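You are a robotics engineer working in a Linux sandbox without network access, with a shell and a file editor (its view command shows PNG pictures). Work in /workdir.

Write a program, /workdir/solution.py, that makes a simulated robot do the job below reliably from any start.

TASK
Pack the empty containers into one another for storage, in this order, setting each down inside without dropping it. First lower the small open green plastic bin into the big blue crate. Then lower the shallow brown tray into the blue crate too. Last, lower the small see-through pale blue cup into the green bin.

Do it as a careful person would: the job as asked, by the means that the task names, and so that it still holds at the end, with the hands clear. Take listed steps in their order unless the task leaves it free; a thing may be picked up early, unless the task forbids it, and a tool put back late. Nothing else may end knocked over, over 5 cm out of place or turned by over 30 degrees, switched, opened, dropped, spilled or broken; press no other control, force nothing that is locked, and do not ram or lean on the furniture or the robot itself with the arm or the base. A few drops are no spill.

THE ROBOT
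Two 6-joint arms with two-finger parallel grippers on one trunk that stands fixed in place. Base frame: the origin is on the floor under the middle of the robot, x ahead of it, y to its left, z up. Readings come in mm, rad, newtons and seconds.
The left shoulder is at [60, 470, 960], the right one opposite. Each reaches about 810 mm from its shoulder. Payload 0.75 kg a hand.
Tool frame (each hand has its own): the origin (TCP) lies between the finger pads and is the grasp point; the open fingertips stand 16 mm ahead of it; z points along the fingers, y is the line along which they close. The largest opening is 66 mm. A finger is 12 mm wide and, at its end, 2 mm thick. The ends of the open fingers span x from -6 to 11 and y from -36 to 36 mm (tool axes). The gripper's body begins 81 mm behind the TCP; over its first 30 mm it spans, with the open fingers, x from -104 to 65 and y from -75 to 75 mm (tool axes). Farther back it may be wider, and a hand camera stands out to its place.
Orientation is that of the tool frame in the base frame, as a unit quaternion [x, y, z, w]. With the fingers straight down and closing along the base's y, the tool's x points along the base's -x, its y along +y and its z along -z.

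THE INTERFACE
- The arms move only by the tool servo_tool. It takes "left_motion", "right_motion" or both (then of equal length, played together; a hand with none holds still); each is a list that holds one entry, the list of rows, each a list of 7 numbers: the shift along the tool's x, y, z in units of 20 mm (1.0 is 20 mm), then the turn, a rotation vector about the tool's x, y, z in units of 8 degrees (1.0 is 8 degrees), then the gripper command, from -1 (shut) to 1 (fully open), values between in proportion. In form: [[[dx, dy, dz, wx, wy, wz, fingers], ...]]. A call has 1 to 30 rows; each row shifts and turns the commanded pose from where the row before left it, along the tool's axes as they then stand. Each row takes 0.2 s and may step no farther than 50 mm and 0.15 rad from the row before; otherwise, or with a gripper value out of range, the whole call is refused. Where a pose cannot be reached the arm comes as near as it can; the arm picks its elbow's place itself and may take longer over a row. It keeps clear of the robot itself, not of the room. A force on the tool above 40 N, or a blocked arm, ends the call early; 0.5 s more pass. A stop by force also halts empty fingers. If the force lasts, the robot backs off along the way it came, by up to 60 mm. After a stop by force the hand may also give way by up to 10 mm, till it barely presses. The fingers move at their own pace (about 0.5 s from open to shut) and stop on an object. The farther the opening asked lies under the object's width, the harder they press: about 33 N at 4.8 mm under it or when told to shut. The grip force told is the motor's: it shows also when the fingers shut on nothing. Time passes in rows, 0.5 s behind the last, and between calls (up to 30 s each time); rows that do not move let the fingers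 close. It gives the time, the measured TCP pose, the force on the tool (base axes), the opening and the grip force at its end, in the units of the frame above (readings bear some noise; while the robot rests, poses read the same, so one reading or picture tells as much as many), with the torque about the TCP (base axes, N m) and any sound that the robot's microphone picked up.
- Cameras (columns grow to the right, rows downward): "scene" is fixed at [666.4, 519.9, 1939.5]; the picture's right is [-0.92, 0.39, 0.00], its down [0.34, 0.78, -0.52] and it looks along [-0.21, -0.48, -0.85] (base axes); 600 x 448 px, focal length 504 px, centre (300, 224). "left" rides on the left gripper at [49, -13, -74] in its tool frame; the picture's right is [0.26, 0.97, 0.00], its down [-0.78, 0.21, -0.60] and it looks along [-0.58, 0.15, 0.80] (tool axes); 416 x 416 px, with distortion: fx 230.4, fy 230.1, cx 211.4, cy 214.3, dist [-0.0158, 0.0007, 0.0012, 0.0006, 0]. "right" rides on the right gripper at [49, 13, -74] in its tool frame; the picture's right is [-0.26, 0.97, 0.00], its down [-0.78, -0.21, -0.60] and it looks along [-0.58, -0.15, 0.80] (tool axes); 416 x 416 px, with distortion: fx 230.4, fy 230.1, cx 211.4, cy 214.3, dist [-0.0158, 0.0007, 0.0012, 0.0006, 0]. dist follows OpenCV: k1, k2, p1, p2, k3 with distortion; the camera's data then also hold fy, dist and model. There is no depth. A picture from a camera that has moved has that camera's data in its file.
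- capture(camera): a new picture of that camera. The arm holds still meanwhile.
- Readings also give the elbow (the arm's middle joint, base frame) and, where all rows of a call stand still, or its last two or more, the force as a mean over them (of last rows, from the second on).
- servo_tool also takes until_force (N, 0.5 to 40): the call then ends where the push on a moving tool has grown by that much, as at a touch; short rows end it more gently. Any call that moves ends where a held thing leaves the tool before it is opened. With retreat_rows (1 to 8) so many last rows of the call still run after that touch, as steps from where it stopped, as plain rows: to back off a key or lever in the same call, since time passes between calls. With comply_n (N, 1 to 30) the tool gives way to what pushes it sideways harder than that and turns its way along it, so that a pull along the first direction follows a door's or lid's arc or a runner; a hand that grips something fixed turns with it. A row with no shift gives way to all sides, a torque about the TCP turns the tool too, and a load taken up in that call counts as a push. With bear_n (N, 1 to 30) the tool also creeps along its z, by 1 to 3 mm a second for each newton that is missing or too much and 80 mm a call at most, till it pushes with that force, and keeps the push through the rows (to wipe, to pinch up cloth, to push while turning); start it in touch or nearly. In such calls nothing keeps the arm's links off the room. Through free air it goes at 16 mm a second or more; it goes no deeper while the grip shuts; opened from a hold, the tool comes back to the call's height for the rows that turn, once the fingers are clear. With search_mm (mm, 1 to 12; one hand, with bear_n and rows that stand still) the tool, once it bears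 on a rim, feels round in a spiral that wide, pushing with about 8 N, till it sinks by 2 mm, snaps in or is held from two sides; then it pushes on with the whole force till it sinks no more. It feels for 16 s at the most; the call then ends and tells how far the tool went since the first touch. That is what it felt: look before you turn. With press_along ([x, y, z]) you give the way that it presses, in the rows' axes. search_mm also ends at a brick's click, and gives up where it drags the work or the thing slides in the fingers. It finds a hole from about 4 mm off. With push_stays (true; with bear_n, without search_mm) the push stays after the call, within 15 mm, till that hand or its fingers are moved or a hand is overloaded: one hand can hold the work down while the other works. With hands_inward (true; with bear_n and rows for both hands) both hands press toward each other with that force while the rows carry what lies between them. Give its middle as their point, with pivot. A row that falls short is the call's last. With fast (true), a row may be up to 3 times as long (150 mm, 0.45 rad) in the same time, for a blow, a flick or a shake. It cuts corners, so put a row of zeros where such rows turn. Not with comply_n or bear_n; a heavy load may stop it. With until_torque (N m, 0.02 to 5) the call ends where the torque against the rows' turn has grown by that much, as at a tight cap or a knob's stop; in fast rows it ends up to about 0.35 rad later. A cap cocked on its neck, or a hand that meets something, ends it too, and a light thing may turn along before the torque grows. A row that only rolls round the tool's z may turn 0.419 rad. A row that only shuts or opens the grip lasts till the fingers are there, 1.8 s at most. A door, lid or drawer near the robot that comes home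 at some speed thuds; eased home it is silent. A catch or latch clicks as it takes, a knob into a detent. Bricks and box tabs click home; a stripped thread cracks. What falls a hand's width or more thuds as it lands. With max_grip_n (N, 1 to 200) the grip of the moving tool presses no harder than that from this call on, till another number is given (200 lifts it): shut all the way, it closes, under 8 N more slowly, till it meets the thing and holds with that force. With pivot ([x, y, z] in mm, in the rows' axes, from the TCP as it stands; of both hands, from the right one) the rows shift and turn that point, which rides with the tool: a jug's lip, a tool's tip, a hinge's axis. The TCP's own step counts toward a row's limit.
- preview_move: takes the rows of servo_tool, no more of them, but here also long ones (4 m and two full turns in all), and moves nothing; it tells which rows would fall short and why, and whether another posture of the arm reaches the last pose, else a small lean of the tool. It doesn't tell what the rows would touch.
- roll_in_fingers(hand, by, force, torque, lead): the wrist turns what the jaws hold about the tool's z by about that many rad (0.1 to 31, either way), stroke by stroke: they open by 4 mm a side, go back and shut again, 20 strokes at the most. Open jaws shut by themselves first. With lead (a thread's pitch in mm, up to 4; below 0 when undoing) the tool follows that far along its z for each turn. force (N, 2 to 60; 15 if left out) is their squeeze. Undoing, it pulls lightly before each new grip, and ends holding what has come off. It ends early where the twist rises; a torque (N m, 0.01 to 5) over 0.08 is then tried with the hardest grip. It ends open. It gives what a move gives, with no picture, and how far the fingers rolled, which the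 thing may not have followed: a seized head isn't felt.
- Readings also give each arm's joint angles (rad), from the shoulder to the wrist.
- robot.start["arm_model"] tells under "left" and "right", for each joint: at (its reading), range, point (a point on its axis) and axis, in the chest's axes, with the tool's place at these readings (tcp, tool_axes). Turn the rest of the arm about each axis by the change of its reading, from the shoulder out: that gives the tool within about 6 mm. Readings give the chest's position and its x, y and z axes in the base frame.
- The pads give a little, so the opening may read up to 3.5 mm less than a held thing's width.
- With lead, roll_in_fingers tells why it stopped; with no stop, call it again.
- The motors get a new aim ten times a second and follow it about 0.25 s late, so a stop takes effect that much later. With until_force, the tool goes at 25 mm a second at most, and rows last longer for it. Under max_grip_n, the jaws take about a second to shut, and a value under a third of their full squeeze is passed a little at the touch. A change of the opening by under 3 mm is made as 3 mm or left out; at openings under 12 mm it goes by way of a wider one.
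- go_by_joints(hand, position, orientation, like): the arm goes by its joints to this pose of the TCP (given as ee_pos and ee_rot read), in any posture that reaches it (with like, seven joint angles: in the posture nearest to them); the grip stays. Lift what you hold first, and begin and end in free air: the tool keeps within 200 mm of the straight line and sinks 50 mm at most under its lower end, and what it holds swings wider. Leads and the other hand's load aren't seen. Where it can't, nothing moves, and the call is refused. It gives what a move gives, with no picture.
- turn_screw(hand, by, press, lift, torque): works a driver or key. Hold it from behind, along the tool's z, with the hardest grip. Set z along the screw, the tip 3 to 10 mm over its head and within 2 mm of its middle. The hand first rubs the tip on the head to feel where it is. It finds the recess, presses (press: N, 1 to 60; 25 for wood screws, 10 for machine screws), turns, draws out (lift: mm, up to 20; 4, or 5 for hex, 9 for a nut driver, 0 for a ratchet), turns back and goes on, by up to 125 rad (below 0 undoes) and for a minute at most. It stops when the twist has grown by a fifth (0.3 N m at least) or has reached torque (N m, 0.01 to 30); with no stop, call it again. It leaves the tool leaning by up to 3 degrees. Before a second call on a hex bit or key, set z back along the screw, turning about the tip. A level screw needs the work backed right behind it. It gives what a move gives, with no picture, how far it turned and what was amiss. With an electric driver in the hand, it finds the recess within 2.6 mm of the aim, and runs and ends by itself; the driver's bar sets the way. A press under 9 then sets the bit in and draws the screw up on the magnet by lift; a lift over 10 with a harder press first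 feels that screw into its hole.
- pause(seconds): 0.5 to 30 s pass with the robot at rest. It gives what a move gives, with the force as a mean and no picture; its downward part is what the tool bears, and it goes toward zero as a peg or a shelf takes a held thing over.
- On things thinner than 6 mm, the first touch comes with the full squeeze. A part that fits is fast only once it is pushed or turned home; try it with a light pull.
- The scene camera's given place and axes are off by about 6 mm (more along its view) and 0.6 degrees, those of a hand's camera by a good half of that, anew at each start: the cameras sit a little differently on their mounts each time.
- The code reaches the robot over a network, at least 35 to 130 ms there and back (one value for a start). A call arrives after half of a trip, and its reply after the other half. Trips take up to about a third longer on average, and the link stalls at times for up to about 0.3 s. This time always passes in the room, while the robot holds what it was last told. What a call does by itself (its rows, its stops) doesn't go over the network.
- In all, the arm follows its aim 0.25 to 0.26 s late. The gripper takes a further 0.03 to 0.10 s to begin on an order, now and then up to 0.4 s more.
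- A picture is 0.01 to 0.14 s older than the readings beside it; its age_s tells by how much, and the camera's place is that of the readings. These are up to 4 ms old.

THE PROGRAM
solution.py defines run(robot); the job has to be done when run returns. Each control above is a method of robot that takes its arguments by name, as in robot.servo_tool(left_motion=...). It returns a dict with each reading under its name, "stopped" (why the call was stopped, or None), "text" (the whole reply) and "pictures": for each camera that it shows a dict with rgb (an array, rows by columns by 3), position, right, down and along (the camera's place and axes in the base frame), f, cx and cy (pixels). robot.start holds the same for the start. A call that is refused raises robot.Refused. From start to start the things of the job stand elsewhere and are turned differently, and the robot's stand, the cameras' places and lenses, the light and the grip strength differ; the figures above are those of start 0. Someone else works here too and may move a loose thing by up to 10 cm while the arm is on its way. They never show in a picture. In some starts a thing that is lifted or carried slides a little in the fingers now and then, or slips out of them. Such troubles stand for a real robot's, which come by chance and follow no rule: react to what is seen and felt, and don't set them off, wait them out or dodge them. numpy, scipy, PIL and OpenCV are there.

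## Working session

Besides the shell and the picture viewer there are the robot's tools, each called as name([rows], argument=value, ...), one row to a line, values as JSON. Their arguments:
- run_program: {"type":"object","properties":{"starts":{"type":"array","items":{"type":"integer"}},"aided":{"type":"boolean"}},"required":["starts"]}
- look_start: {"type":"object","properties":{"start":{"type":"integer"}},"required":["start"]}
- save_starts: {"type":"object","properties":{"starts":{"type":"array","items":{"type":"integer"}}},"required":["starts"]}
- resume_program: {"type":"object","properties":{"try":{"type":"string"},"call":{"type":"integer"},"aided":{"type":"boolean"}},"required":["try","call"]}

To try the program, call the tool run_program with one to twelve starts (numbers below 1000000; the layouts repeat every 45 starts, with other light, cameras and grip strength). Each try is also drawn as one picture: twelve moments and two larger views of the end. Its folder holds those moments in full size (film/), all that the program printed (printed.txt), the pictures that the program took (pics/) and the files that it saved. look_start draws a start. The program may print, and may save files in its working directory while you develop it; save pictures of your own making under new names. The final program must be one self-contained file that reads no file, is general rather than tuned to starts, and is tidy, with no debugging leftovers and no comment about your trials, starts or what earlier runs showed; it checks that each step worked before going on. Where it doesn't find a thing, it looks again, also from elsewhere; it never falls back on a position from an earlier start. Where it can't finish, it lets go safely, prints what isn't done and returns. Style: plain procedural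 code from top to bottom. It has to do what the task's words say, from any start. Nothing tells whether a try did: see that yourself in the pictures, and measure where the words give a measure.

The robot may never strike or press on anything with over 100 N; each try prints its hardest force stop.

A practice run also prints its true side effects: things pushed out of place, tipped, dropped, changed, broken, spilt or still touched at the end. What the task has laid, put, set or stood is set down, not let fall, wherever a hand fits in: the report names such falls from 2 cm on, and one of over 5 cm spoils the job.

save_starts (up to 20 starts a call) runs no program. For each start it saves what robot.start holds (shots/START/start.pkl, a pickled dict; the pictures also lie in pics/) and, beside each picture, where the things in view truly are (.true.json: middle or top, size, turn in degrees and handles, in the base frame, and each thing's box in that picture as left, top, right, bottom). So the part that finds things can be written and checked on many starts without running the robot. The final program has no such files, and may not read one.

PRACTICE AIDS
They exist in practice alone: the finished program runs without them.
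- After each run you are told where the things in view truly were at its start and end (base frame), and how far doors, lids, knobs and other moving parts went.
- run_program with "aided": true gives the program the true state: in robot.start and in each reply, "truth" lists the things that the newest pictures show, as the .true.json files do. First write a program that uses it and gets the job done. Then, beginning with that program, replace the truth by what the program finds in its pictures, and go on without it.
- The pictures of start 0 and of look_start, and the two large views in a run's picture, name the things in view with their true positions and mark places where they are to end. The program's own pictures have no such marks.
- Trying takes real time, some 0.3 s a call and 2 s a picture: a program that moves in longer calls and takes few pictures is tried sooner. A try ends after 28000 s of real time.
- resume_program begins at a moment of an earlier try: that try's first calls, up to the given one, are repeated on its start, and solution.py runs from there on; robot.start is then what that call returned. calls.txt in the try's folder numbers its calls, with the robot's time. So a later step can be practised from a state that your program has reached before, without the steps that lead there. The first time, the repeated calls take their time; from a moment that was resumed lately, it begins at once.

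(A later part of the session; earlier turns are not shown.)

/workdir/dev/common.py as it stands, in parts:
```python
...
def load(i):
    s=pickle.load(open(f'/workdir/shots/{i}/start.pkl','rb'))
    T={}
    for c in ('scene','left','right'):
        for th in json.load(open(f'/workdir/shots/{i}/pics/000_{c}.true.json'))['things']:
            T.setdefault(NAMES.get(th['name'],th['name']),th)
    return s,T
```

```bash
cd /workdir; ls; ls dev runs; cat dev/common.py dev/xp.py dev/kin.py
```

```text
dev
pics
runs
shots
solution.py
start0
dev:
__pycache__
col.py
common.py
kin.py
m0.png
m1.png
m2.png
reach.py
t1.py
t2.py
v.png
v1.py
vis.py
xp.py

runs:
003_start2
004_start8
005_start1
005_start32
005_start9
006_start32
import json,pickle,numpy as np,cv2,glob,os
NAMES={'capsule box':'bin','can box':'crate','finds tray':'tray','dosing cup':'cup'}
def load(i):
    s=pickle.load(open(f'/workdir/shots/{i}/start.pkl','rb'))
    T={}
    for c in ('scene','left','right'):
        for th in json.load(open(f'/workdir/shots/{i}/pics/000_{c}.true.json'))['things']:
            T.setdefault(NAMES.get(th['name'],th['name']),th)
    return s,T
import numpy as np, pickle, time, os, sys
from scipy.spatial.transform import Rotation as Rot
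def pose(r, s):
    return np.array(r[s+'_ee_pos'],float), Rot.from_quat(r[s+'_ee_rot']).as_matrix()
def rows_to(p,R,p1,R1,g,step=35,ang=0.12):
    rv=Rot.from_matrix(R.T@R1).as_rotvec()
    n=int(max(1,np.ceil(np.linalg.norm(p1-p)/step),np.ceil(np.linalg.norm(rv)/ang)))
    rows=[]
    for i in range(n):
        Ri=R@Rot.from_rotvec(rv*i/n).as_matrix()
        rows.append(list(Ri.T@(p1-p)/n/20)+list(np.degrees(rv/n)/8)+[g])
    return [[float(x) for x in r] for r in rows]
def ori(az,tilt,roll=0):
    D=np.diag([-1.,1,-1])
    return Rot.from_euler('z',az,degrees=True).as_matrix()@Rot.from_euler('y',-tilt,degrees=True).as_matrix()@D@Rot.from_euler('z',roll,degrees=True).as_matrix()
class X:
    def __init__(s,robot):
        s.robot=robot; s.r=robot.start; s.cmd={h:pose(s.r,h) for h in('left','right')}; s.log=[]
    def go(s,h,p,R,g=1,settle=2,**kw):
        p=np.array(p,float)
        rows=rows_to(*s.cmd[h],p,R,g)+[[0,0,0,0,0,0,g]]*settle
        for i in range(0,len(rows),30):
            s.r=s.robot.servo_tool(**{h+'_motion':[rows[i:i+30]]},**kw)
        s.cmd[h]=(p,R)
        pm,Rm=pose(s.r,h)
        print(h,s.r['time'],p,(pm-p).round(1),np.degrees(Rot.from_matrix(Rm@R.T).as_rotvec()).round(2),s.r[h+'_force'],s.r[h+'_finger_gap'],s.r['stopped'])
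        return s.r
    def cap(s,c):
        r=s.robot.capture(camera=c); s.log.append((c,dict(s.r),r)); return r
    def save(s): pickle.dump((s.robot.start,s.log),open('log.pkl','wb'))
import numpy as np
UPPER,FORE,HAND=305.9,300.0,199.7
BENT=np.arctan2(59.55,300)
SH={'left':np.array([60.,470,960]),'right':np.array([60.,-470,960])}
def ik(side,p,R):
    """vectorised; returns elbow,wrist,slack(mm),q"""
    sh=SH[side]
    w=p-HAND*R[...,2]
    d=w-sh
    r=np.hypot(d[...,0],d[...,1]); L=np.hypot(r,d[...,2])
    az=np.arctan2(d[...,1],d[...,0])
    Lc=np.clip(L,100,UPPER+FORE-1e-3)
    a=np.arccos((UPPER**2+Lc**2-FORE**2)/(2*UPPER*Lc))
    el=np.arctan2(d[...,2],r)+a
    e=sh+UPPER*np.stack([np.cos(el)*np.cos(az),np.cos(el)*np.sin(az),np.sin(el)],-1)
    f=w-e; f/=np.linalg.norm(f,axis=-1,keepdims=True)
    s=np.stack([-np.sin(az),np.cos(az),0*az],-1)
    dn=np.cross(s,f)
    z=R[...,2]
    q5=np.arccos(np.clip((z*f).sum(-1),-1,1))
    q4=np.arctan2((z*s).sum(-1),(z*dn).sum(-1))
    ax=np.cross(f,z); ax/=np.linalg.norm(ax,axis=-1,keepdims=True)+1e-9
    q6=np.arctan2(-(R[...,0]*ax).sum(-1),(R[...,1]*ax).sum(-1))
    return e,w,L,np.stack([az,np.pi/2-el-BENT,q4,q5,q6],-1)
def boxpts(x,y,z,step=18):
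    g=[np.linspace(a,b,max(2,int(np.ceil((b-a)/step))+1)) for a,b in (x,y,z)]
    P=np.stack(np.meshgrid(*g,indexing='ij'),-1).reshape(-1,3)
    edge=sum(((P[:,i]==g[i][0])|(P[:,i]==g[i][-1])).astype(int) for i in range(3))
    return P[edge>=2]
def hand_pts(side,gap):
    cy=13 if side=='right' else -13
    P=[boxpts((-20,20),(-76,76),(-100,-72),26),boxpts((33,63),(cy-13,cy+13),(-90,-66),40),boxpts((-110,-58),(-22,22),(-138,-95),45),boxpts((-42,33),(-18,18),(-135,-75),40)]
    for z,w,t in((14,9,2),(-15,20,15),(-55,32,28)):
        P.append([(sx*w,sy*(gap/2+t),z) for sx in(-1,1) for sy in(-1,1)])
    P=np.vstack(P)
    P=np.c_[P,np.zeros(len(P))]
    return np.vstack([P,[(0,0,z,36) for z in(-150,-175,-200)]])
def body(side,p,R,gap):
    e,w,L,q=ik(side,p,R)
    H=hand_pts(side,gap)
    P=p[...,None,:]+np.einsum('...ij,nj->...ni',R,H[:,:3])
    t=np.linspace(0.08,0.8,10)
    A=w[...,None,:]+t[:,None]*(e-w)[...,None,:]
    return np.concatenate([P,A],-2),np.r_[H[:,3],np.where(t<.5,30,18)],L,q
def rrect(x,y,a,b,r):
    qx=np.abs(x)-a+r; qy=np.abs(y)-b+r
    return np.hypot(np.maximum(qx,0),np.maximum(qy,0))+np.minimum(np.maximum(qx,qy),0)-r
def comb(a,b): return np.hypot(np.maximum(a,0),np.maximum(b,0))+np.minimum(np.maximum(a,b),0)
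def local(P,c,yaw):
    d=P[...,:2]-c[:2]; co,si=np.cos(yaw),np.sin(yaw)
    return d[...,0]*co+d[...,1]*si,-d[...,0]*si+d[...,1]*co
def frame(phi,th):
    y=np.stack([-np.sin(phi),np.cos(phi),0*phi],-1)
    z=np.stack([np.cos(phi)*np.sin(th),np.sin(phi)*np.sin(th),-np.cos(th)],-1)
    return np.stack([np.cross(y,z),y,z],-1)
```

```bash
cd /workdir; cat dev/vis.py; cat dev/t2.py; cat solution.py
```

```text
import numpy as np, cv2
from scipy.spatial.transform import Rotation as Rot
SHAPES={
 'crate':dict(top=(193,173,16),foot=(190,170,13),h=160,rim=7),
 'bin':dict(top=(83,68,14),foot=(80,65,11),h=50,rim=7),
 'tray':dict(top=(88,53,14),foot=(85,50,11),h=14,rim=7),
 'cup':dict(top=(33,33,33),foot=(24,24,24),h=58,rim=1)}
def rot(v): return Rot.from_rotvec(v).as_matrix()
def rz(a): return rot([0,0,a])
def ring(a,b,r,n=24,m=5):
    P=[];N=[]
    if a==r: 
        t=np.linspace(0,2*np.pi,72,endpoint=False); N=np.c_[np.cos(t),np.sin(t)]; return N*r,N
    for k in range(4):
        A,B=(a,b) if k%2==0 else (b,a)
        s=np.linspace(-(B-r),B-r,n); t=np.linspace(0,np.pi/2,m+2)[1:-1]
        p=np.r_[np.c_[np.full(n,A),s],np.c_[A-r+r*np.cos(t),B-r+r*np.sin(t)]]
        nn=np.r_[np.tile([1.,0],(n,1)),np.c_[np.cos(t),np.sin(t)]]
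        M=rz(k*np.pi/2)[:2,:2]; P.append(p@M.T); N.append(nn@M.T)
    return np.vstack(P),np.vstack(N)
def rings(name):
    S=SHAPES[name]
    t,n=ring(*S['top']); f,_=ring(*S['foot'])
    return np.c_[t,np.full(len(t),S['h'])],np.c_[f,np.zeros(len(f))],np.c_[n,np.zeros(len(n))]
def view(pic,pivot=None):
    img=pic['rgb']; f=pic['f']
    if 'dist' in pic:
        K=np.array([[f,0,pic['cx']],[0,pic['fy'],pic['cy']],[0,0,1]]); K2=K.copy(); K2[1,1]=f
        m=cv2.initUndistortRectifyMap(K,np.array(pic['dist'],float),None,K2,img.shape[1::-1],cv2.CV_32FC1)
        img=cv2.remap(img,*m,cv2.INTER_LINEAR,borderMode=cv2.BORDER_REPLICATE)
    U,_,V=np.linalg.svd(np.c_[pic['right'],pic['down'],pic['along']])
    pos=np.array(pic['position'],float)
    return dict(img=img.astype(np.float32),pos=pos,R=U@V,f=f,c=np.array([pic['cx'],pic['cy']]),pivot=pos if pivot is None else np.array(pivot,float))
def proj(v,P):
    d=(P-v['pos'])@v['R']
    return d[...,:2]/np.maximum(d[...,2:],1)*v['f']+v['c'],d[...,2]
def outline(name,eye):
    S=SHAPES[name]
    T,F,N=rings(name)
    tan=np.cross([0,0,1.],N)
    face=np.cross(tan,T-F); face/=np.linalg.norm(face,axis=1,keepdims=True)
    facing=((eye-F)*face).sum(1)/np.linalg.norm(eye-F,axis=1)
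    seen=facing>0
    foot=seen if name=='cup' else facing>(2 if name=='tray' else .25)
    P=[T[~seen],F[foot]];D=[tan[~seen],tan[foot]];K=[np.zeros((~seen).sum(),int),np.ones(foot.sum(),int)]
    if name!='cup':
        P.append((T-N*S['rim'])[seen]); D.append(-tan[seen]); K.append(np.full(seen.sum(),3))
    if name=='cup':
      for i in np.flatnonzero(seen!=np.roll(seen,-1)):
        j=(i+1)%len(T); k=10
        s=np.linspace(.1,.9,k)[:,None]; a=(T[i]+T[j])/2; b=(F[i]+F[j])/2
        P.append(a+s*(b-a)); D.append(np.tile((a-b)/np.linalg.norm(a-b)*(1 if seen[i] else -1),(k,1))); K.append(np.full(k,2))
    return np.vstack(P),np.vstack(D),np.concatenate(K)
def ramp(x,lo,hi): return np.clip((x-lo)/(hi-lo),0,1)
def likeness(v,name):
    r,g,b=np.moveaxis(cv2.GaussianBlur(v['img'],(0,0),0.7),-1,0)
    s=r+g+b+15
    warm,green=(r-b)/s,(2*g-r-b)/s
    if name=='crate': return ramp(-warm,0.04,0.14)
    if name=='bin': return ramp((g-np.maximum(r,b))/s,0.03,0.11)
    if name=='tray': return ramp((r-g)/s,0.04,0.09)*ramp(warm,0.06,0.13)*ramp(-s,-560,-460)
    ok=(s>250)&(warm>0.01)&(warm<0.17)&(np.abs(green)<0.06)
    ref=np.percentile(warm[ok],60)
    return ramp(ref-warm,0.03,0.09)*ramp(s,180,280)*ramp(warm,-0.2,-0.13)
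def finger_mask(v,p,R,gap):
    m=np.zeros(v['img'].shape[:2],np.uint8)
    for sg in(-1,1):
        pts=[(x,sg*(gap/2+t),z) for z,xs,ts in((19,(-9,14),(-3,6)),(-48,(-32,36),(-3,32)),(-60,(-32,36),(-3,32))) for x in xs for t in ts]
        uv,_=proj(v,p+np.array(pts,float)@R.T)
        cv2.fillConvexPoly(m,cv2.convexHull(uv.clip(-5000,5000).astype(np.int32)),1)
    return m>0
def sample(img,uv):
    return cv2.remap(img,uv[...,0].astype(np.float32),uv[...,1].astype(np.float32),cv2.INTER_LINEAR,borderMode=cv2.BORDER_REPLICATE)
def moved(v,x):
    D=rot(x[:3]); return dict(v,pos=v['pivot']+x[3:6]+D@(v['pos']-v['pivot']),R=D@v['R'])
def fit(v,name,p0,R0,sig,hide=None,radii=(14,9,6,4,3),x0=None,like=None,dbg=None):
    like=likeness(v,name).astype(np.float32) if like is None else like
    H,W=like.shape; x=np.zeros(12) if x0 is None else x0.copy(); sig=np.array(sig,float)
    hid=np.zeros((H,W),np.float32) if hide is None else hide.astype(np.float32)
    def pr(x,P): return proj(moved(v,x),P@(rot(x[6:9])@R0).T+p0+x[9:])
    for rad in radii:
        eye=(moved(v,x)['pos']-p0-x[9:])@(rot(x[6:9])@R0)
        P,D,K=outline(name,eye)
        uv,z=pr(x,P); t=pr(x,P+D*.5)[0]-uv; t/=np.linalg.norm(t,axis=1,keepdims=True)+1e-9
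        n=np.c_[-t[:,1],t[:,0]]
        ok=(z>25)&(uv[:,0]>4)&(uv[:,0]<W-5)&(uv[:,1]>4)&(uv[:,1]<H-5)
        if ok.sum()<8: return None
        P,uv,n,K=P[ok],uv[ok],n[ok],K[ok]
        s=np.arange(-rad-3,rad+3.01,.5)
        line=uv[:,None]+s[:,None]*n[:,None]
        L=sample(like,line); Hd=sample(hid,line); C=sample(v['img'],line)
        inner=K==3; L[inner]=4*np.log(C[inner].sum(-1)+30)
        cs=np.cumsum(L,1); m=len(s); j=np.arange(6,m-6)
        step=((cs[:,j-1]-cs[:,j-6])-(cs[:,j+5]-cs[:,j]))/5
        step[inner]*=(sample(like,line)[:,j-3]>.5)[inner]
        ch=np.cumsum(Hd,1); step[(ch[:,j+5]-ch[:,j-6])>0]=0
        k=(step*np.exp(-.5*(s[j]/rad)**2*.7)).argmax(1); I=np.arange(len(k))
        good=step[I,k]>.4; k=j[k]
        d=C[I,k-5]-C[I,k+5]; d/=np.linalg.norm(d,axis=1,keepdims=True)+1e-6
        G=np.maximum(((C[:,:-2]-C[:,2:])*d[:,None]).sum(-1),0)**2
        w=G*(np.abs(np.arange(1,m-1)-k[:,None])<=4)
        off=(w*s[1:-1]).sum(1)/(w.sum(1)+1e-6)
        tgt=uv+off[:,None]*n
        seen=Hd[:,m//2]==0
        if good.sum()<8: return None
        Pg,ng,tg=P[good],n[good],tgt[good]
        res=lambda x:((pr(x,Pg)[0]-tg)*ng).sum(1)
        for it in range(4):
            r=res(x); eps=np.where(np.arange(12)//3%2,1e-2,1e-4)
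            J=np.stack([(res(x+e*np.eye(12)[i])-r)/e for i,e in enumerate(eps)],1)
            wt=1/(1+(r/max(1.,rad/4))**2)/2.0**2
            A=J.T@(J*wt[:,None])+np.diag(1/sig**2)
            x=x-np.linalg.solve(A,J.T@(wt*r)+x/sig**2)
    r=res(x); inl=np.abs(r)<1.5
    if dbg is not None: dbg.update(uv=pr(x,P)[0],tg=tg,inl=inl,r=r,K=K[good],P=Pg,n=ng)
    return dict(x=x,p=p0+x[9:],R=rot(x[6:9])@R0,share=inl.sum()/max(seen.sum(),1),n=int(inl.sum()),rms=float(np.sqrt(np.mean(r[inl]**2))) if inl.any() else 9,cov=np.linalg.inv(A))
def draw(v,dbg,im=None,S=1):
    if im is None: im=cv2.resize(v['img'][...,::-1].astype(np.uint8),None,fx=S,fy=S,interpolation=cv2.INTER_CUBIC)
    if 'uv' in dbg:
        for u in dbg['uv']: cv2.circle(im,tuple(((u+.5)*S-.5).round().astype(int)),1,(0,255,255),-1)
        for u,i in zip(dbg['tg'],dbg['inl']):
            if not i: cv2.circle(im,tuple(((u+.5)*S-.5).round().astype(int)),1,(0,0,255),-1)
    return im
from common import *
from vis import *
import vis
from xp import pose
from scipy.optimize import least_squares
np.set_printoptions(precision=1,suppress=True,linewidth=200)
targets=['bin']*6+['cup']*3+['crate']*4+['tray']*6+['crate']*4
runs=['005_start9','005_start32','005_start1']
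obs={n:[] for n in SHAPES}
for ri,run in enumerate(runs):
  st,log=pickle.load(open(f'../runs/{run}/log.pkl','rb'))
  for (c,r,cp),n in zip(log,targets):
    T={NAMES.get(t['name']):t for t in cp['truth']}
    p,R=pose(r,c); v=view(cp['pictures'][c],p); t=T[n]
    hide=finger_mask(v,p,R,r[c+'_finger_gap']); dbg={}
    p0=np.array([*t['centre'][:2],t['foot_top_z'][0]]); R0=rz(np.radians(t['yaw']))
    f=fit(v,n,p0,R0,[.07]*3+[8]*3+[1e-5,1e-5,.005]+[.3]*3,hide,radii=(25,18,12,8,5,3,3),dbg=dbg)
    if f:
        obs[n].append((ri*2+(c=='left'),v,f,dbg))
        if ri<2: print(c[0],n[:3],np.array(r[c+'_joint angles'])[[0,1,3,5,6]].round(1),'tool rot',np.degrees(R.T@f['x'][:3]),'dp',f['x'][3:6],'sd',np.degrees(np.sqrt(np.diag(f['cov']))[:3]).max().round(1),f"{f['share']:.2f} {f['n']} {f['rms']:.2f}")
for n in SHAPES:
    O=obs[n]; T,F,N=rings(n)
    def res(z):
        out=[]
        for k,(g,v,f,d) in enumerate(O):
            x=z[3+18+6*k:][:6]; P=d['P']; K=d['K']
            NN=N[np.linalg.norm(P[:,None,:2]-T[None,:,:2],axis=2).argmin(1)]
            off=np.where(K==0,z[0],np.where(K==1,z[1],np.where(K==3,z[2],z[1]+(z[0]-z[1])*P[:,2]/58)))
            uv,_=proj(moved(v,x),(P+NN*off[:,None])@f['R'].T+f['p'])
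            out+= [((uv-d['tg'])*d['n']).sum(1)[d['inl']]/1.5,x[:3]/.06,(x[3:]-z[3+3*g:][:3])/2.5]
        return np.concatenate(out+[z[3:21]/4,z[:3]/10])
    z=np.r_[np.zeros(21),np.concatenate([f['x'][:6] for _,_,f,_ in O])]
    z=least_squares(res,z,x_scale='jac').x
    print(n,z[:3],z[3:21])
import sys; sys.path.insert(0,'/workdir/dev')
from xp import *
import kin
np.set_printoptions(precision=1,suppress=True,linewidth=200)
NAMES={'capsule box':'bin','can box':'crate','finds tray':'tray','dosing cup':'cup'}
def run(robot):
    x=X(robot)
    def truth(h,n):
        r=x.cap(h); t={NAMES.get(t['name']):t for t in r['truth']}.get(n); print('   truth',n,t and (t['centre'],t['yaw'],t['tilt'])); return t
    def go(h,p,R,g,step=35,settle=0,**kw):
        p=np.array(p,float)
        rows=rows_to(*x.cmd[h],p,R,g,step)+[[0,0,0,0,0,0,g]]*settle
        r=x.r=robot.servo_tool(**{h+'_motion':[rows]},**kw)
        pm,Rm=pose(r,h); x.cmd[h]=(p,R)
        if r['stopped']: x.cmd[h]=(pm,Rm)
        print(h[0],r['time'],p,'err',(pm-p),'F',r[h+'_force'],'gap',r[h+'_finger_gap'],r[h+'_gripper_force'],r['stopped'])
        return pm
    def test(h,n,half,zc,depth,th,along,sg,s,phi=None,lean=0,touch=False):
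        t={NAMES.get(t['name']):t for t in robot.start['truth']}[n]
        c=np.array(t['centre']); d=c[:2]-kin.SH[h][:2]; az=np.arctan2(d[1],d[0])
        go(h,np.r_[kin.SH[h][:2]+d*min(1,400/np.linalg.norm(d)),1130],ori(np.degrees(az),5),1)
        t=truth(h,n); c=np.array(t['centre'])
        if phi is None:
            phi=np.radians(t['yaw']+along); phi=az+(phi-az+np.pi/2)%np.pi-np.pi/2
        else: phi=az
        hd=np.array([np.cos(phi),np.sin(phi),0]); y=np.array([-hd[1],hd[0],0])
        R=Rot.from_rotvec(hd*np.radians(lean)*sg).as_matrix()@kin.frame(np.array(phi),np.radians(np.array(th)))
        q=np.r_[c[:2],t['foot_top_z'][1]-depth]+s*hd-sg*half*y; p=q-zc*R[:,2]
        print('---',n,p,R[:,2])
        Z=np.array([0,0,1.])
        go(h,p+90*Z,R,0.2); x.cap(h)
        for dz in (50,30,20): go(h,p+dz*Z,R,0.2,step=10)
        if touch: 
            go(h,p-15*Z,R,0.2,step=3,until_force=6); print(x.r['text'][:200])
            p=x.cmd[h][0]
            go(h,p,R,0.2,settle=3)
        else:
            for dz in (10,5,0): go(h,p+dz*Z,R,0.2,step=5)
        x.cap(h)
        go(h,p,R,-1); truth(h,n)
        go(h,p+40*Z,R,-1,step=10); truth(h,n)
        go(h,p+100*Z,R,-1,step=30); truth(h,n); x.cap('scene')
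        go(h,p+25*Z,R,-1,step=15)
        go(h,p-20*Z,R,-1,step=4,until_force=6); truth(h,n)
        p=x.cmd[h][0]
        go(h,p,R,-0.3); truth(h,n)
        go(h,p+100*Z,R,-0.3,step=20); truth(h,n)
    test('right','bin',63,2,14,25,0,-1,-40)
    test('right','cup',31,6,10,35,0,-1,0,phi=0,lean=9)
    test('left','tray',48,12,5,18,0,1,-30,touch=True)
    x.save()
```

View /workdir/start0/pics/000_scene.png

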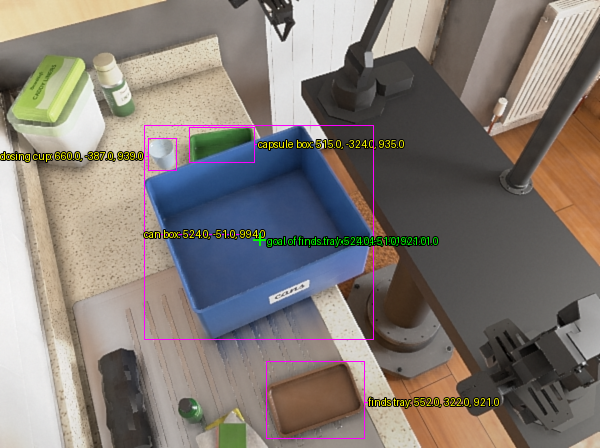

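```bash
cd /workdir; cat dev/reach.py; cat runs/006_start32/printed.txt | cut -c1-170 | head -80; python -c "
import json;d=json.load(open('shots/0/pics/000_scene.true.json'));print([(t['name'],t.get('centre'),t.get('size')) for t in d['things']]);print({k:v for k,v in d.items() if k!='things'});print(d['things'][0])"
```

```text
from common import *
from kin import *
s,_=load(0)
for h in('left','right'):
    from scipy.spatial.transform import Rotation as Rot
    print(ik(h,np.array(s[h+'_ee_pos']),Rot.from_quat(s[h+'_ee_rot']).as_matrix()))
rng=np.random.default_rng(0)
def best(side,c,yaw,z,gap,Lmax):
    def ev(X):
        p=np.c_[X[:,:2],np.full(len(X),z)]; R=frame(X[:,2],X[:,3])
        P,rad,L,q=body(side,p,R,gap)
        u,v=local(P,c,yaw)
        d=(comb(-rrect(u,v,183,163,10),P[...,2]-1074)-rad).min(-1)
        return d-3*np.maximum(L-Lmax,0)-300*np.maximum(q[:,3]-2.15,0)
    X=np.c_[c[:2]+rng.uniform(-130,130,(3000,2)),rng.uniform(-np.pi,np.pi,3000),rng.uniform(-.7,.7,3000)]
    f=ev(X)
    for it in range(14):
        k=np.argsort(-f)[:60]; X=X[k]; f=f[k]
        N=np.repeat(X,10,0)+rng.normal(size=(600,4))*[15,15,.2,.12]*.8**it
        N[:,3]=N[:,3].clip(-.7,.7)
        X=np.r_[X,N]; f=np.r_[f,ev(N)]
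    k=f.argmax(); return f'{f[k]:4.0f} phi{np.degrees(X[k,2]):5.0f} th{np.degrees(X[k,3]):4.0f}'
for i in range(35):
    s,T=load(i); c=np.array(T['crate']['centre']); yaw=np.radians(T['crate']['yaw'])
    print(i,c[:2],'Rbin',best('right',c,yaw,962,25,598),'| Ltray',best('left',c,yaw,941,25,598))
r 1.2 [ 366. -410. 1130.] err [-3.4 -1.7  0.2] F [-10.5, -1.6, -8.2] gap 66.0 0.1 None
   truth bin ([366.0, -410.0, 935.0], -71.0, 0)
--- bin [ 412.3 -350.9  947.8] [ 0.1 -0.4 -0.9]
r 4.4 [ 412.3 -350.9 1037.8] err [-1.3 -0.6  0.1] F [-10.9, -8.1, -6.1] gap 40.0 0.0 None
r 5.8 [ 412.3 -350.9  997.8] err [-0.2  0.5  4. ] F [1.3, 0.8, 5.8] gap 40.0 0.0 None
r 6.8 [ 412.3 -350.9  977.8] err [0.4 0.3 4.6] F [1.8, 2.0, 5.0] gap 40.0 0.1 None
r 7.6 [ 412.3 -350.9  967.8] err [0.5 0.1 4.3] F [1.3, 0.4, 5.7] gap 40.0 0.0 None
r 8.6 [ 412.3 -350.9  957.8] err [0.8 0.5 3.9] F [1.5, 0.6, 5.6] gap 40.0 0.1 None
r 9.3 [ 412.3 -350.9  952.8] err [0.7 0.5 3.6] F [1.4, 0.7, 6.0] gap 40.0 0.1 None
r 10.1 [ 412.3 -350.9  947.8] err [0.3 0.4 4.4] F [2.0, 1.9, 5.8] gap 40.0 0.0 None
r 11.1 [ 412.3 -350.9  947.8] err [0.5 0.2 3.9] F [1.2, 1.4, 7.2] gap 2.2 28.9 None
   truth bin ([363.0, -409.0, 935.0], -72.0, 0)
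r 12.6 [ 412.3 -350.9  987.8] err [ -0.3  -0.6 -12.2] F [0.8, -0.9, -7.8] gap 2.0 29.2 None
   truth bin ([361.0, -410.0, 961.0], -73.0, 1)
r 13.6 [ 412.3 -350.9 1047.8] err [  1.7   0.9 -13.1] F [2.4, -0.4, -8.1] gap 2.0 28.5 None
   truth bin ([364.0, -408.0, 1020.0], -73.0, 1)
r 15.3 [ 412.3 -350.9  972.8] err [-0.1  0.4  4.6] F [1.2, 1.3, 6.1] gap 2.2 29.0 None
r 17.8 [ 412.3 -350.9  927.8] err [ 1.1  0.7 23.9] F [-3.0, -1.2, -3.0] gap 2.2 28.9 stopped in row 10 (right hand): the force on the tool changed by as much as was asked
   truth bin ([363.0, -409.0, 935.0], -73.0, 0)
r 18.6 [ 413.4 -350.2  951.7] err [-2.1 -0.6  1.9] F [-9.0, -4.2, -2.3] gap 23.2 0.1 None
   truth bin ([363.0, -409.0, 935.0], -72.0, 0)
r 20.2 [ 413.4 -350.2 1051.7] err [ 0.3  0.5 -9.8] F [1.0, 0.8, -7.1] gap 23.2 0.0 None
   truth bin ([363.0, -409.0, 935.0], -72.0, 0)
r 23.1 [ 460.  -464.6 1130. ] err [-2.2 -0.8  0.7] F [-14.5, 0.5, -10.6] gap 66.0 0.1 None
   truth cup ([577.0, -463.0, 939.0], -83.0, 0)
--- cup [ 573.1 -431.3  962.9] [ 0.6 -0.1 -0.8]
r 24.7 [ 573.1 -431.3 1052.9] err [-2.8 -3.4  4.1] F [1.6, -0.3, 5.6] gap 40.0 0.1 None
r 26.2 [ 573.1 -431.3 1012.9] err [-1.7 -3.2  4.1] F [1.6, -0.8, 6.5] gap 40.0 0.1 None
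r 27.1 [ 573.1 -431.3  992.9] err [-2.2 -3.2  4. ] F [1.2, -0.9, 5.9] gap 40.0 0.1 None
r 27.9 [ 573.1 -431.3  982.9] err [-2.1 -3.4  4.1] F [1.5, 0.5, 6.4] gap 40.0 0.2 None
r 28.8 [ 573.1 -431.3  972.9] err [-1.9 -3.1  4. ] F [2.0, 0.7, 7.2] gap 40.0 0.1 None
r 29.6 [ 573.1 -431.3  967.9] err [-1.9 -3.2  4.3] F [1.2, -0.1, 6.6] gap 40.0 0.0 None
r 30.4 [ 573.1 -431.3  962.9] err [-1.4 -3.2  4.6] F [2.1, -0.4, 6.8] gap 40.0 0.1 None
r 31.4 [ 573.1 -431.3  962.9] err [-1.2 -2.5  3.5] F [5.3, 1.4, 6.8] gap 6.0 28.8 None
   truth cup ([572.0, -465.0, 940.0], -94.0, 2)
r 32.8 [ 573.1 -431.3 1002.9] err [ -1.8  -2.5 -19.5] F [1.5, 0.8, -8.7] gap 5.8 29.3 None
   truth cup ([570.0, -465.0, 957.0], -94.0, 1)
r 33.9 [ 573.1 -431.3 1062.9] err [ -0.   -2.1 -18.6] F [1.6, 0.3, -7.7] gap 5.8 29.5 None
   truth cup ([573.0, -464.0, 1018.0], -94.0, 1)
r 35.6 [ 573.1 -431.3  987.9] err [-1.8 -2.7  4.9] F [2.0, -0.2, 6.2] gap 5.8 29.5 None
r 38.2 [ 573.1 -431.3  942.9] err [-1.1 -2.8 23.1] F [-4.3, -0.6, -1.8] gap 6.0 29.0 stopped in row 11 (right hand): the force on the tool changed by as much as was asked
   truth cup ([572.0, -466.0, 940.0], -94.0, 3)
r 39.5 [ 572.  -434.1  966. ] err [-2.4  1.5  0. ] F [-10.9, -1.9, -4.4] gap 23.0 0.1 None
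   truth cup ([572.0, -467.0, 939.0], -94.0, 0)
r 41.1 [ 572.  -434.1 1066. ] err [  2.4   0.9 -14. ] F [1.1, 0.5, -7.5] gap 23.0 0.1 None
   truth cup ([572.0, -467.0, 939.0], -94.0, 0)
l 43.0 [ 423.6  303.2 1130. ] err [-4.4  2.5 -2.7] F [-13.2, 6.8, -10.8] gap 66.0 0.1 None
   truth tray ([483.0, 276.0, 921.0], 172.0, 0)
--- tray [442.9 233.2 934.4] [ 0.3 -0.  -1. ]
l 44.4 [ 442.9  233.2 1024.4] err [-1.6  1.2  3.7] F [2.7, -1.0, 5.8] gap 40.0 0.0 None
l 46.0 [442.9 233.2 984.4] err [-0.6  0.   3.1] F [3.1, -2.0, 6.2] gap 40.0 0.1 None
l 47.0 [442.9 233.2 964.4] err [-0.8  0.1  2.6] F [2.3, -2.4, 7.1] gap 40.0 0.0 None
l 47.8 [442.9 233.2 954.4] err [-0.5  0.   2.9] F [2.1, -2.0, 6.3] gap 40.0 0.1 None
l 50.1 [442.9 233.2 919.4] err [ 0.2 -0.4 19.5] F [-3.5, 1.9, -1.6] gap 40.0 0.1 stopped in row 9 (left hand): the force on the tool changed by as much as was asked; the 
time: 50.1
left_ee_pos: [443.1, 232.8, 938.9]
left_ee_rot: [0.074, 0.985, -0.008, 0.156]
left_force: [-3.5, 1.9, -1.6]
left_wrist_torque: [-0.11, -0.4, -0.07]
left_finger_gap: 40.0
left_gripper_force:
l 51.5 [443.1 232.8 938.9] err [-0.4  0.7  0.1] F [2.0, -1.1, 0.1] gap 40.0 0.1 None
l 52.5 [443.1 232.8 938.9] err [-1.7  1.8 -0.1] F [-5.8, 4.7, -0.1] gap 2.0 28.9 None
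   truth tray ([478.0, 289.0, 921.0], 176.0, 0)
l 54.0 [443.1 232.8 978.9] err [ -2.8   2.8 -13.6] F [-1.5, 1.3, -9.4] gap 2.0 29.5 None
   truth tray ([476.0, 290.0, 946.0], 177.0, 2)
l 55.2 [ 443.1  232.8 1038.9] err [ -0.3   0.8 -14.2] F [-0.3, -0.8, -9.0] gap 2.0 29.5 None
   truth tray ([479.0, 286.0, 1005.0], 176.0, 2)
l 57.1 [443.1 232.8 963.9] err [-0.1  0.   6.4] F [2.2, -2.5, 6.0] gap 2.0 29.1 None
l 59.9 [443.1 232.8 918.9] err [-0.7  1.1 20.1] F [-6.8, 4.2, -3.4] gap 2.0 29.1 stopped in row 12 (left hand): the force on the tool changed by as much as was asked; the
   truth tray ([479.0, 289.0, 921.0], 177.0, 0)
l 61.3 [442.4 233.9 939. ] err [-2.6  0.4  0.3] F [-6.5, 4.0, -1.3] gap 23.0 0.0 None
   truth tray ([479.0, 297.0, 921.0], 176.0, 0)
l 62.9 [ 442.4  233.9 1039. ] err [  0.   -0.6 -13.9] F [-0.6, -1.1, -8.7] gap 23.0 0.0 None
   truth tray ([479.0, 297.0, 921.0], 176.0, 0)
[('capsule box', [515.0, -324.0, 935.0], [160.0, 130.0, 50.0]), ('can box', [524.0, -51.0, 994.0], [380.0, 340.0, 160.0]), ('finds tray', [552.0, 322.0, 921.0], [170.0, 100.0, 14.0]), ('dosing cup', [660.0, -387.0, 939.0], [66.0, 66.0, 58.0])]
{'time_s': 0.0}
{'name': 'capsule box', 'centre': [515.0, -324.0, 935.0], 'size': [160.0, 130.0, 50.0], 'yaw': 168.0, 'tilt': 0, 'foot_top_z': [910.0, 960.0], 'box': [189, 127, 254, 162]}
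```

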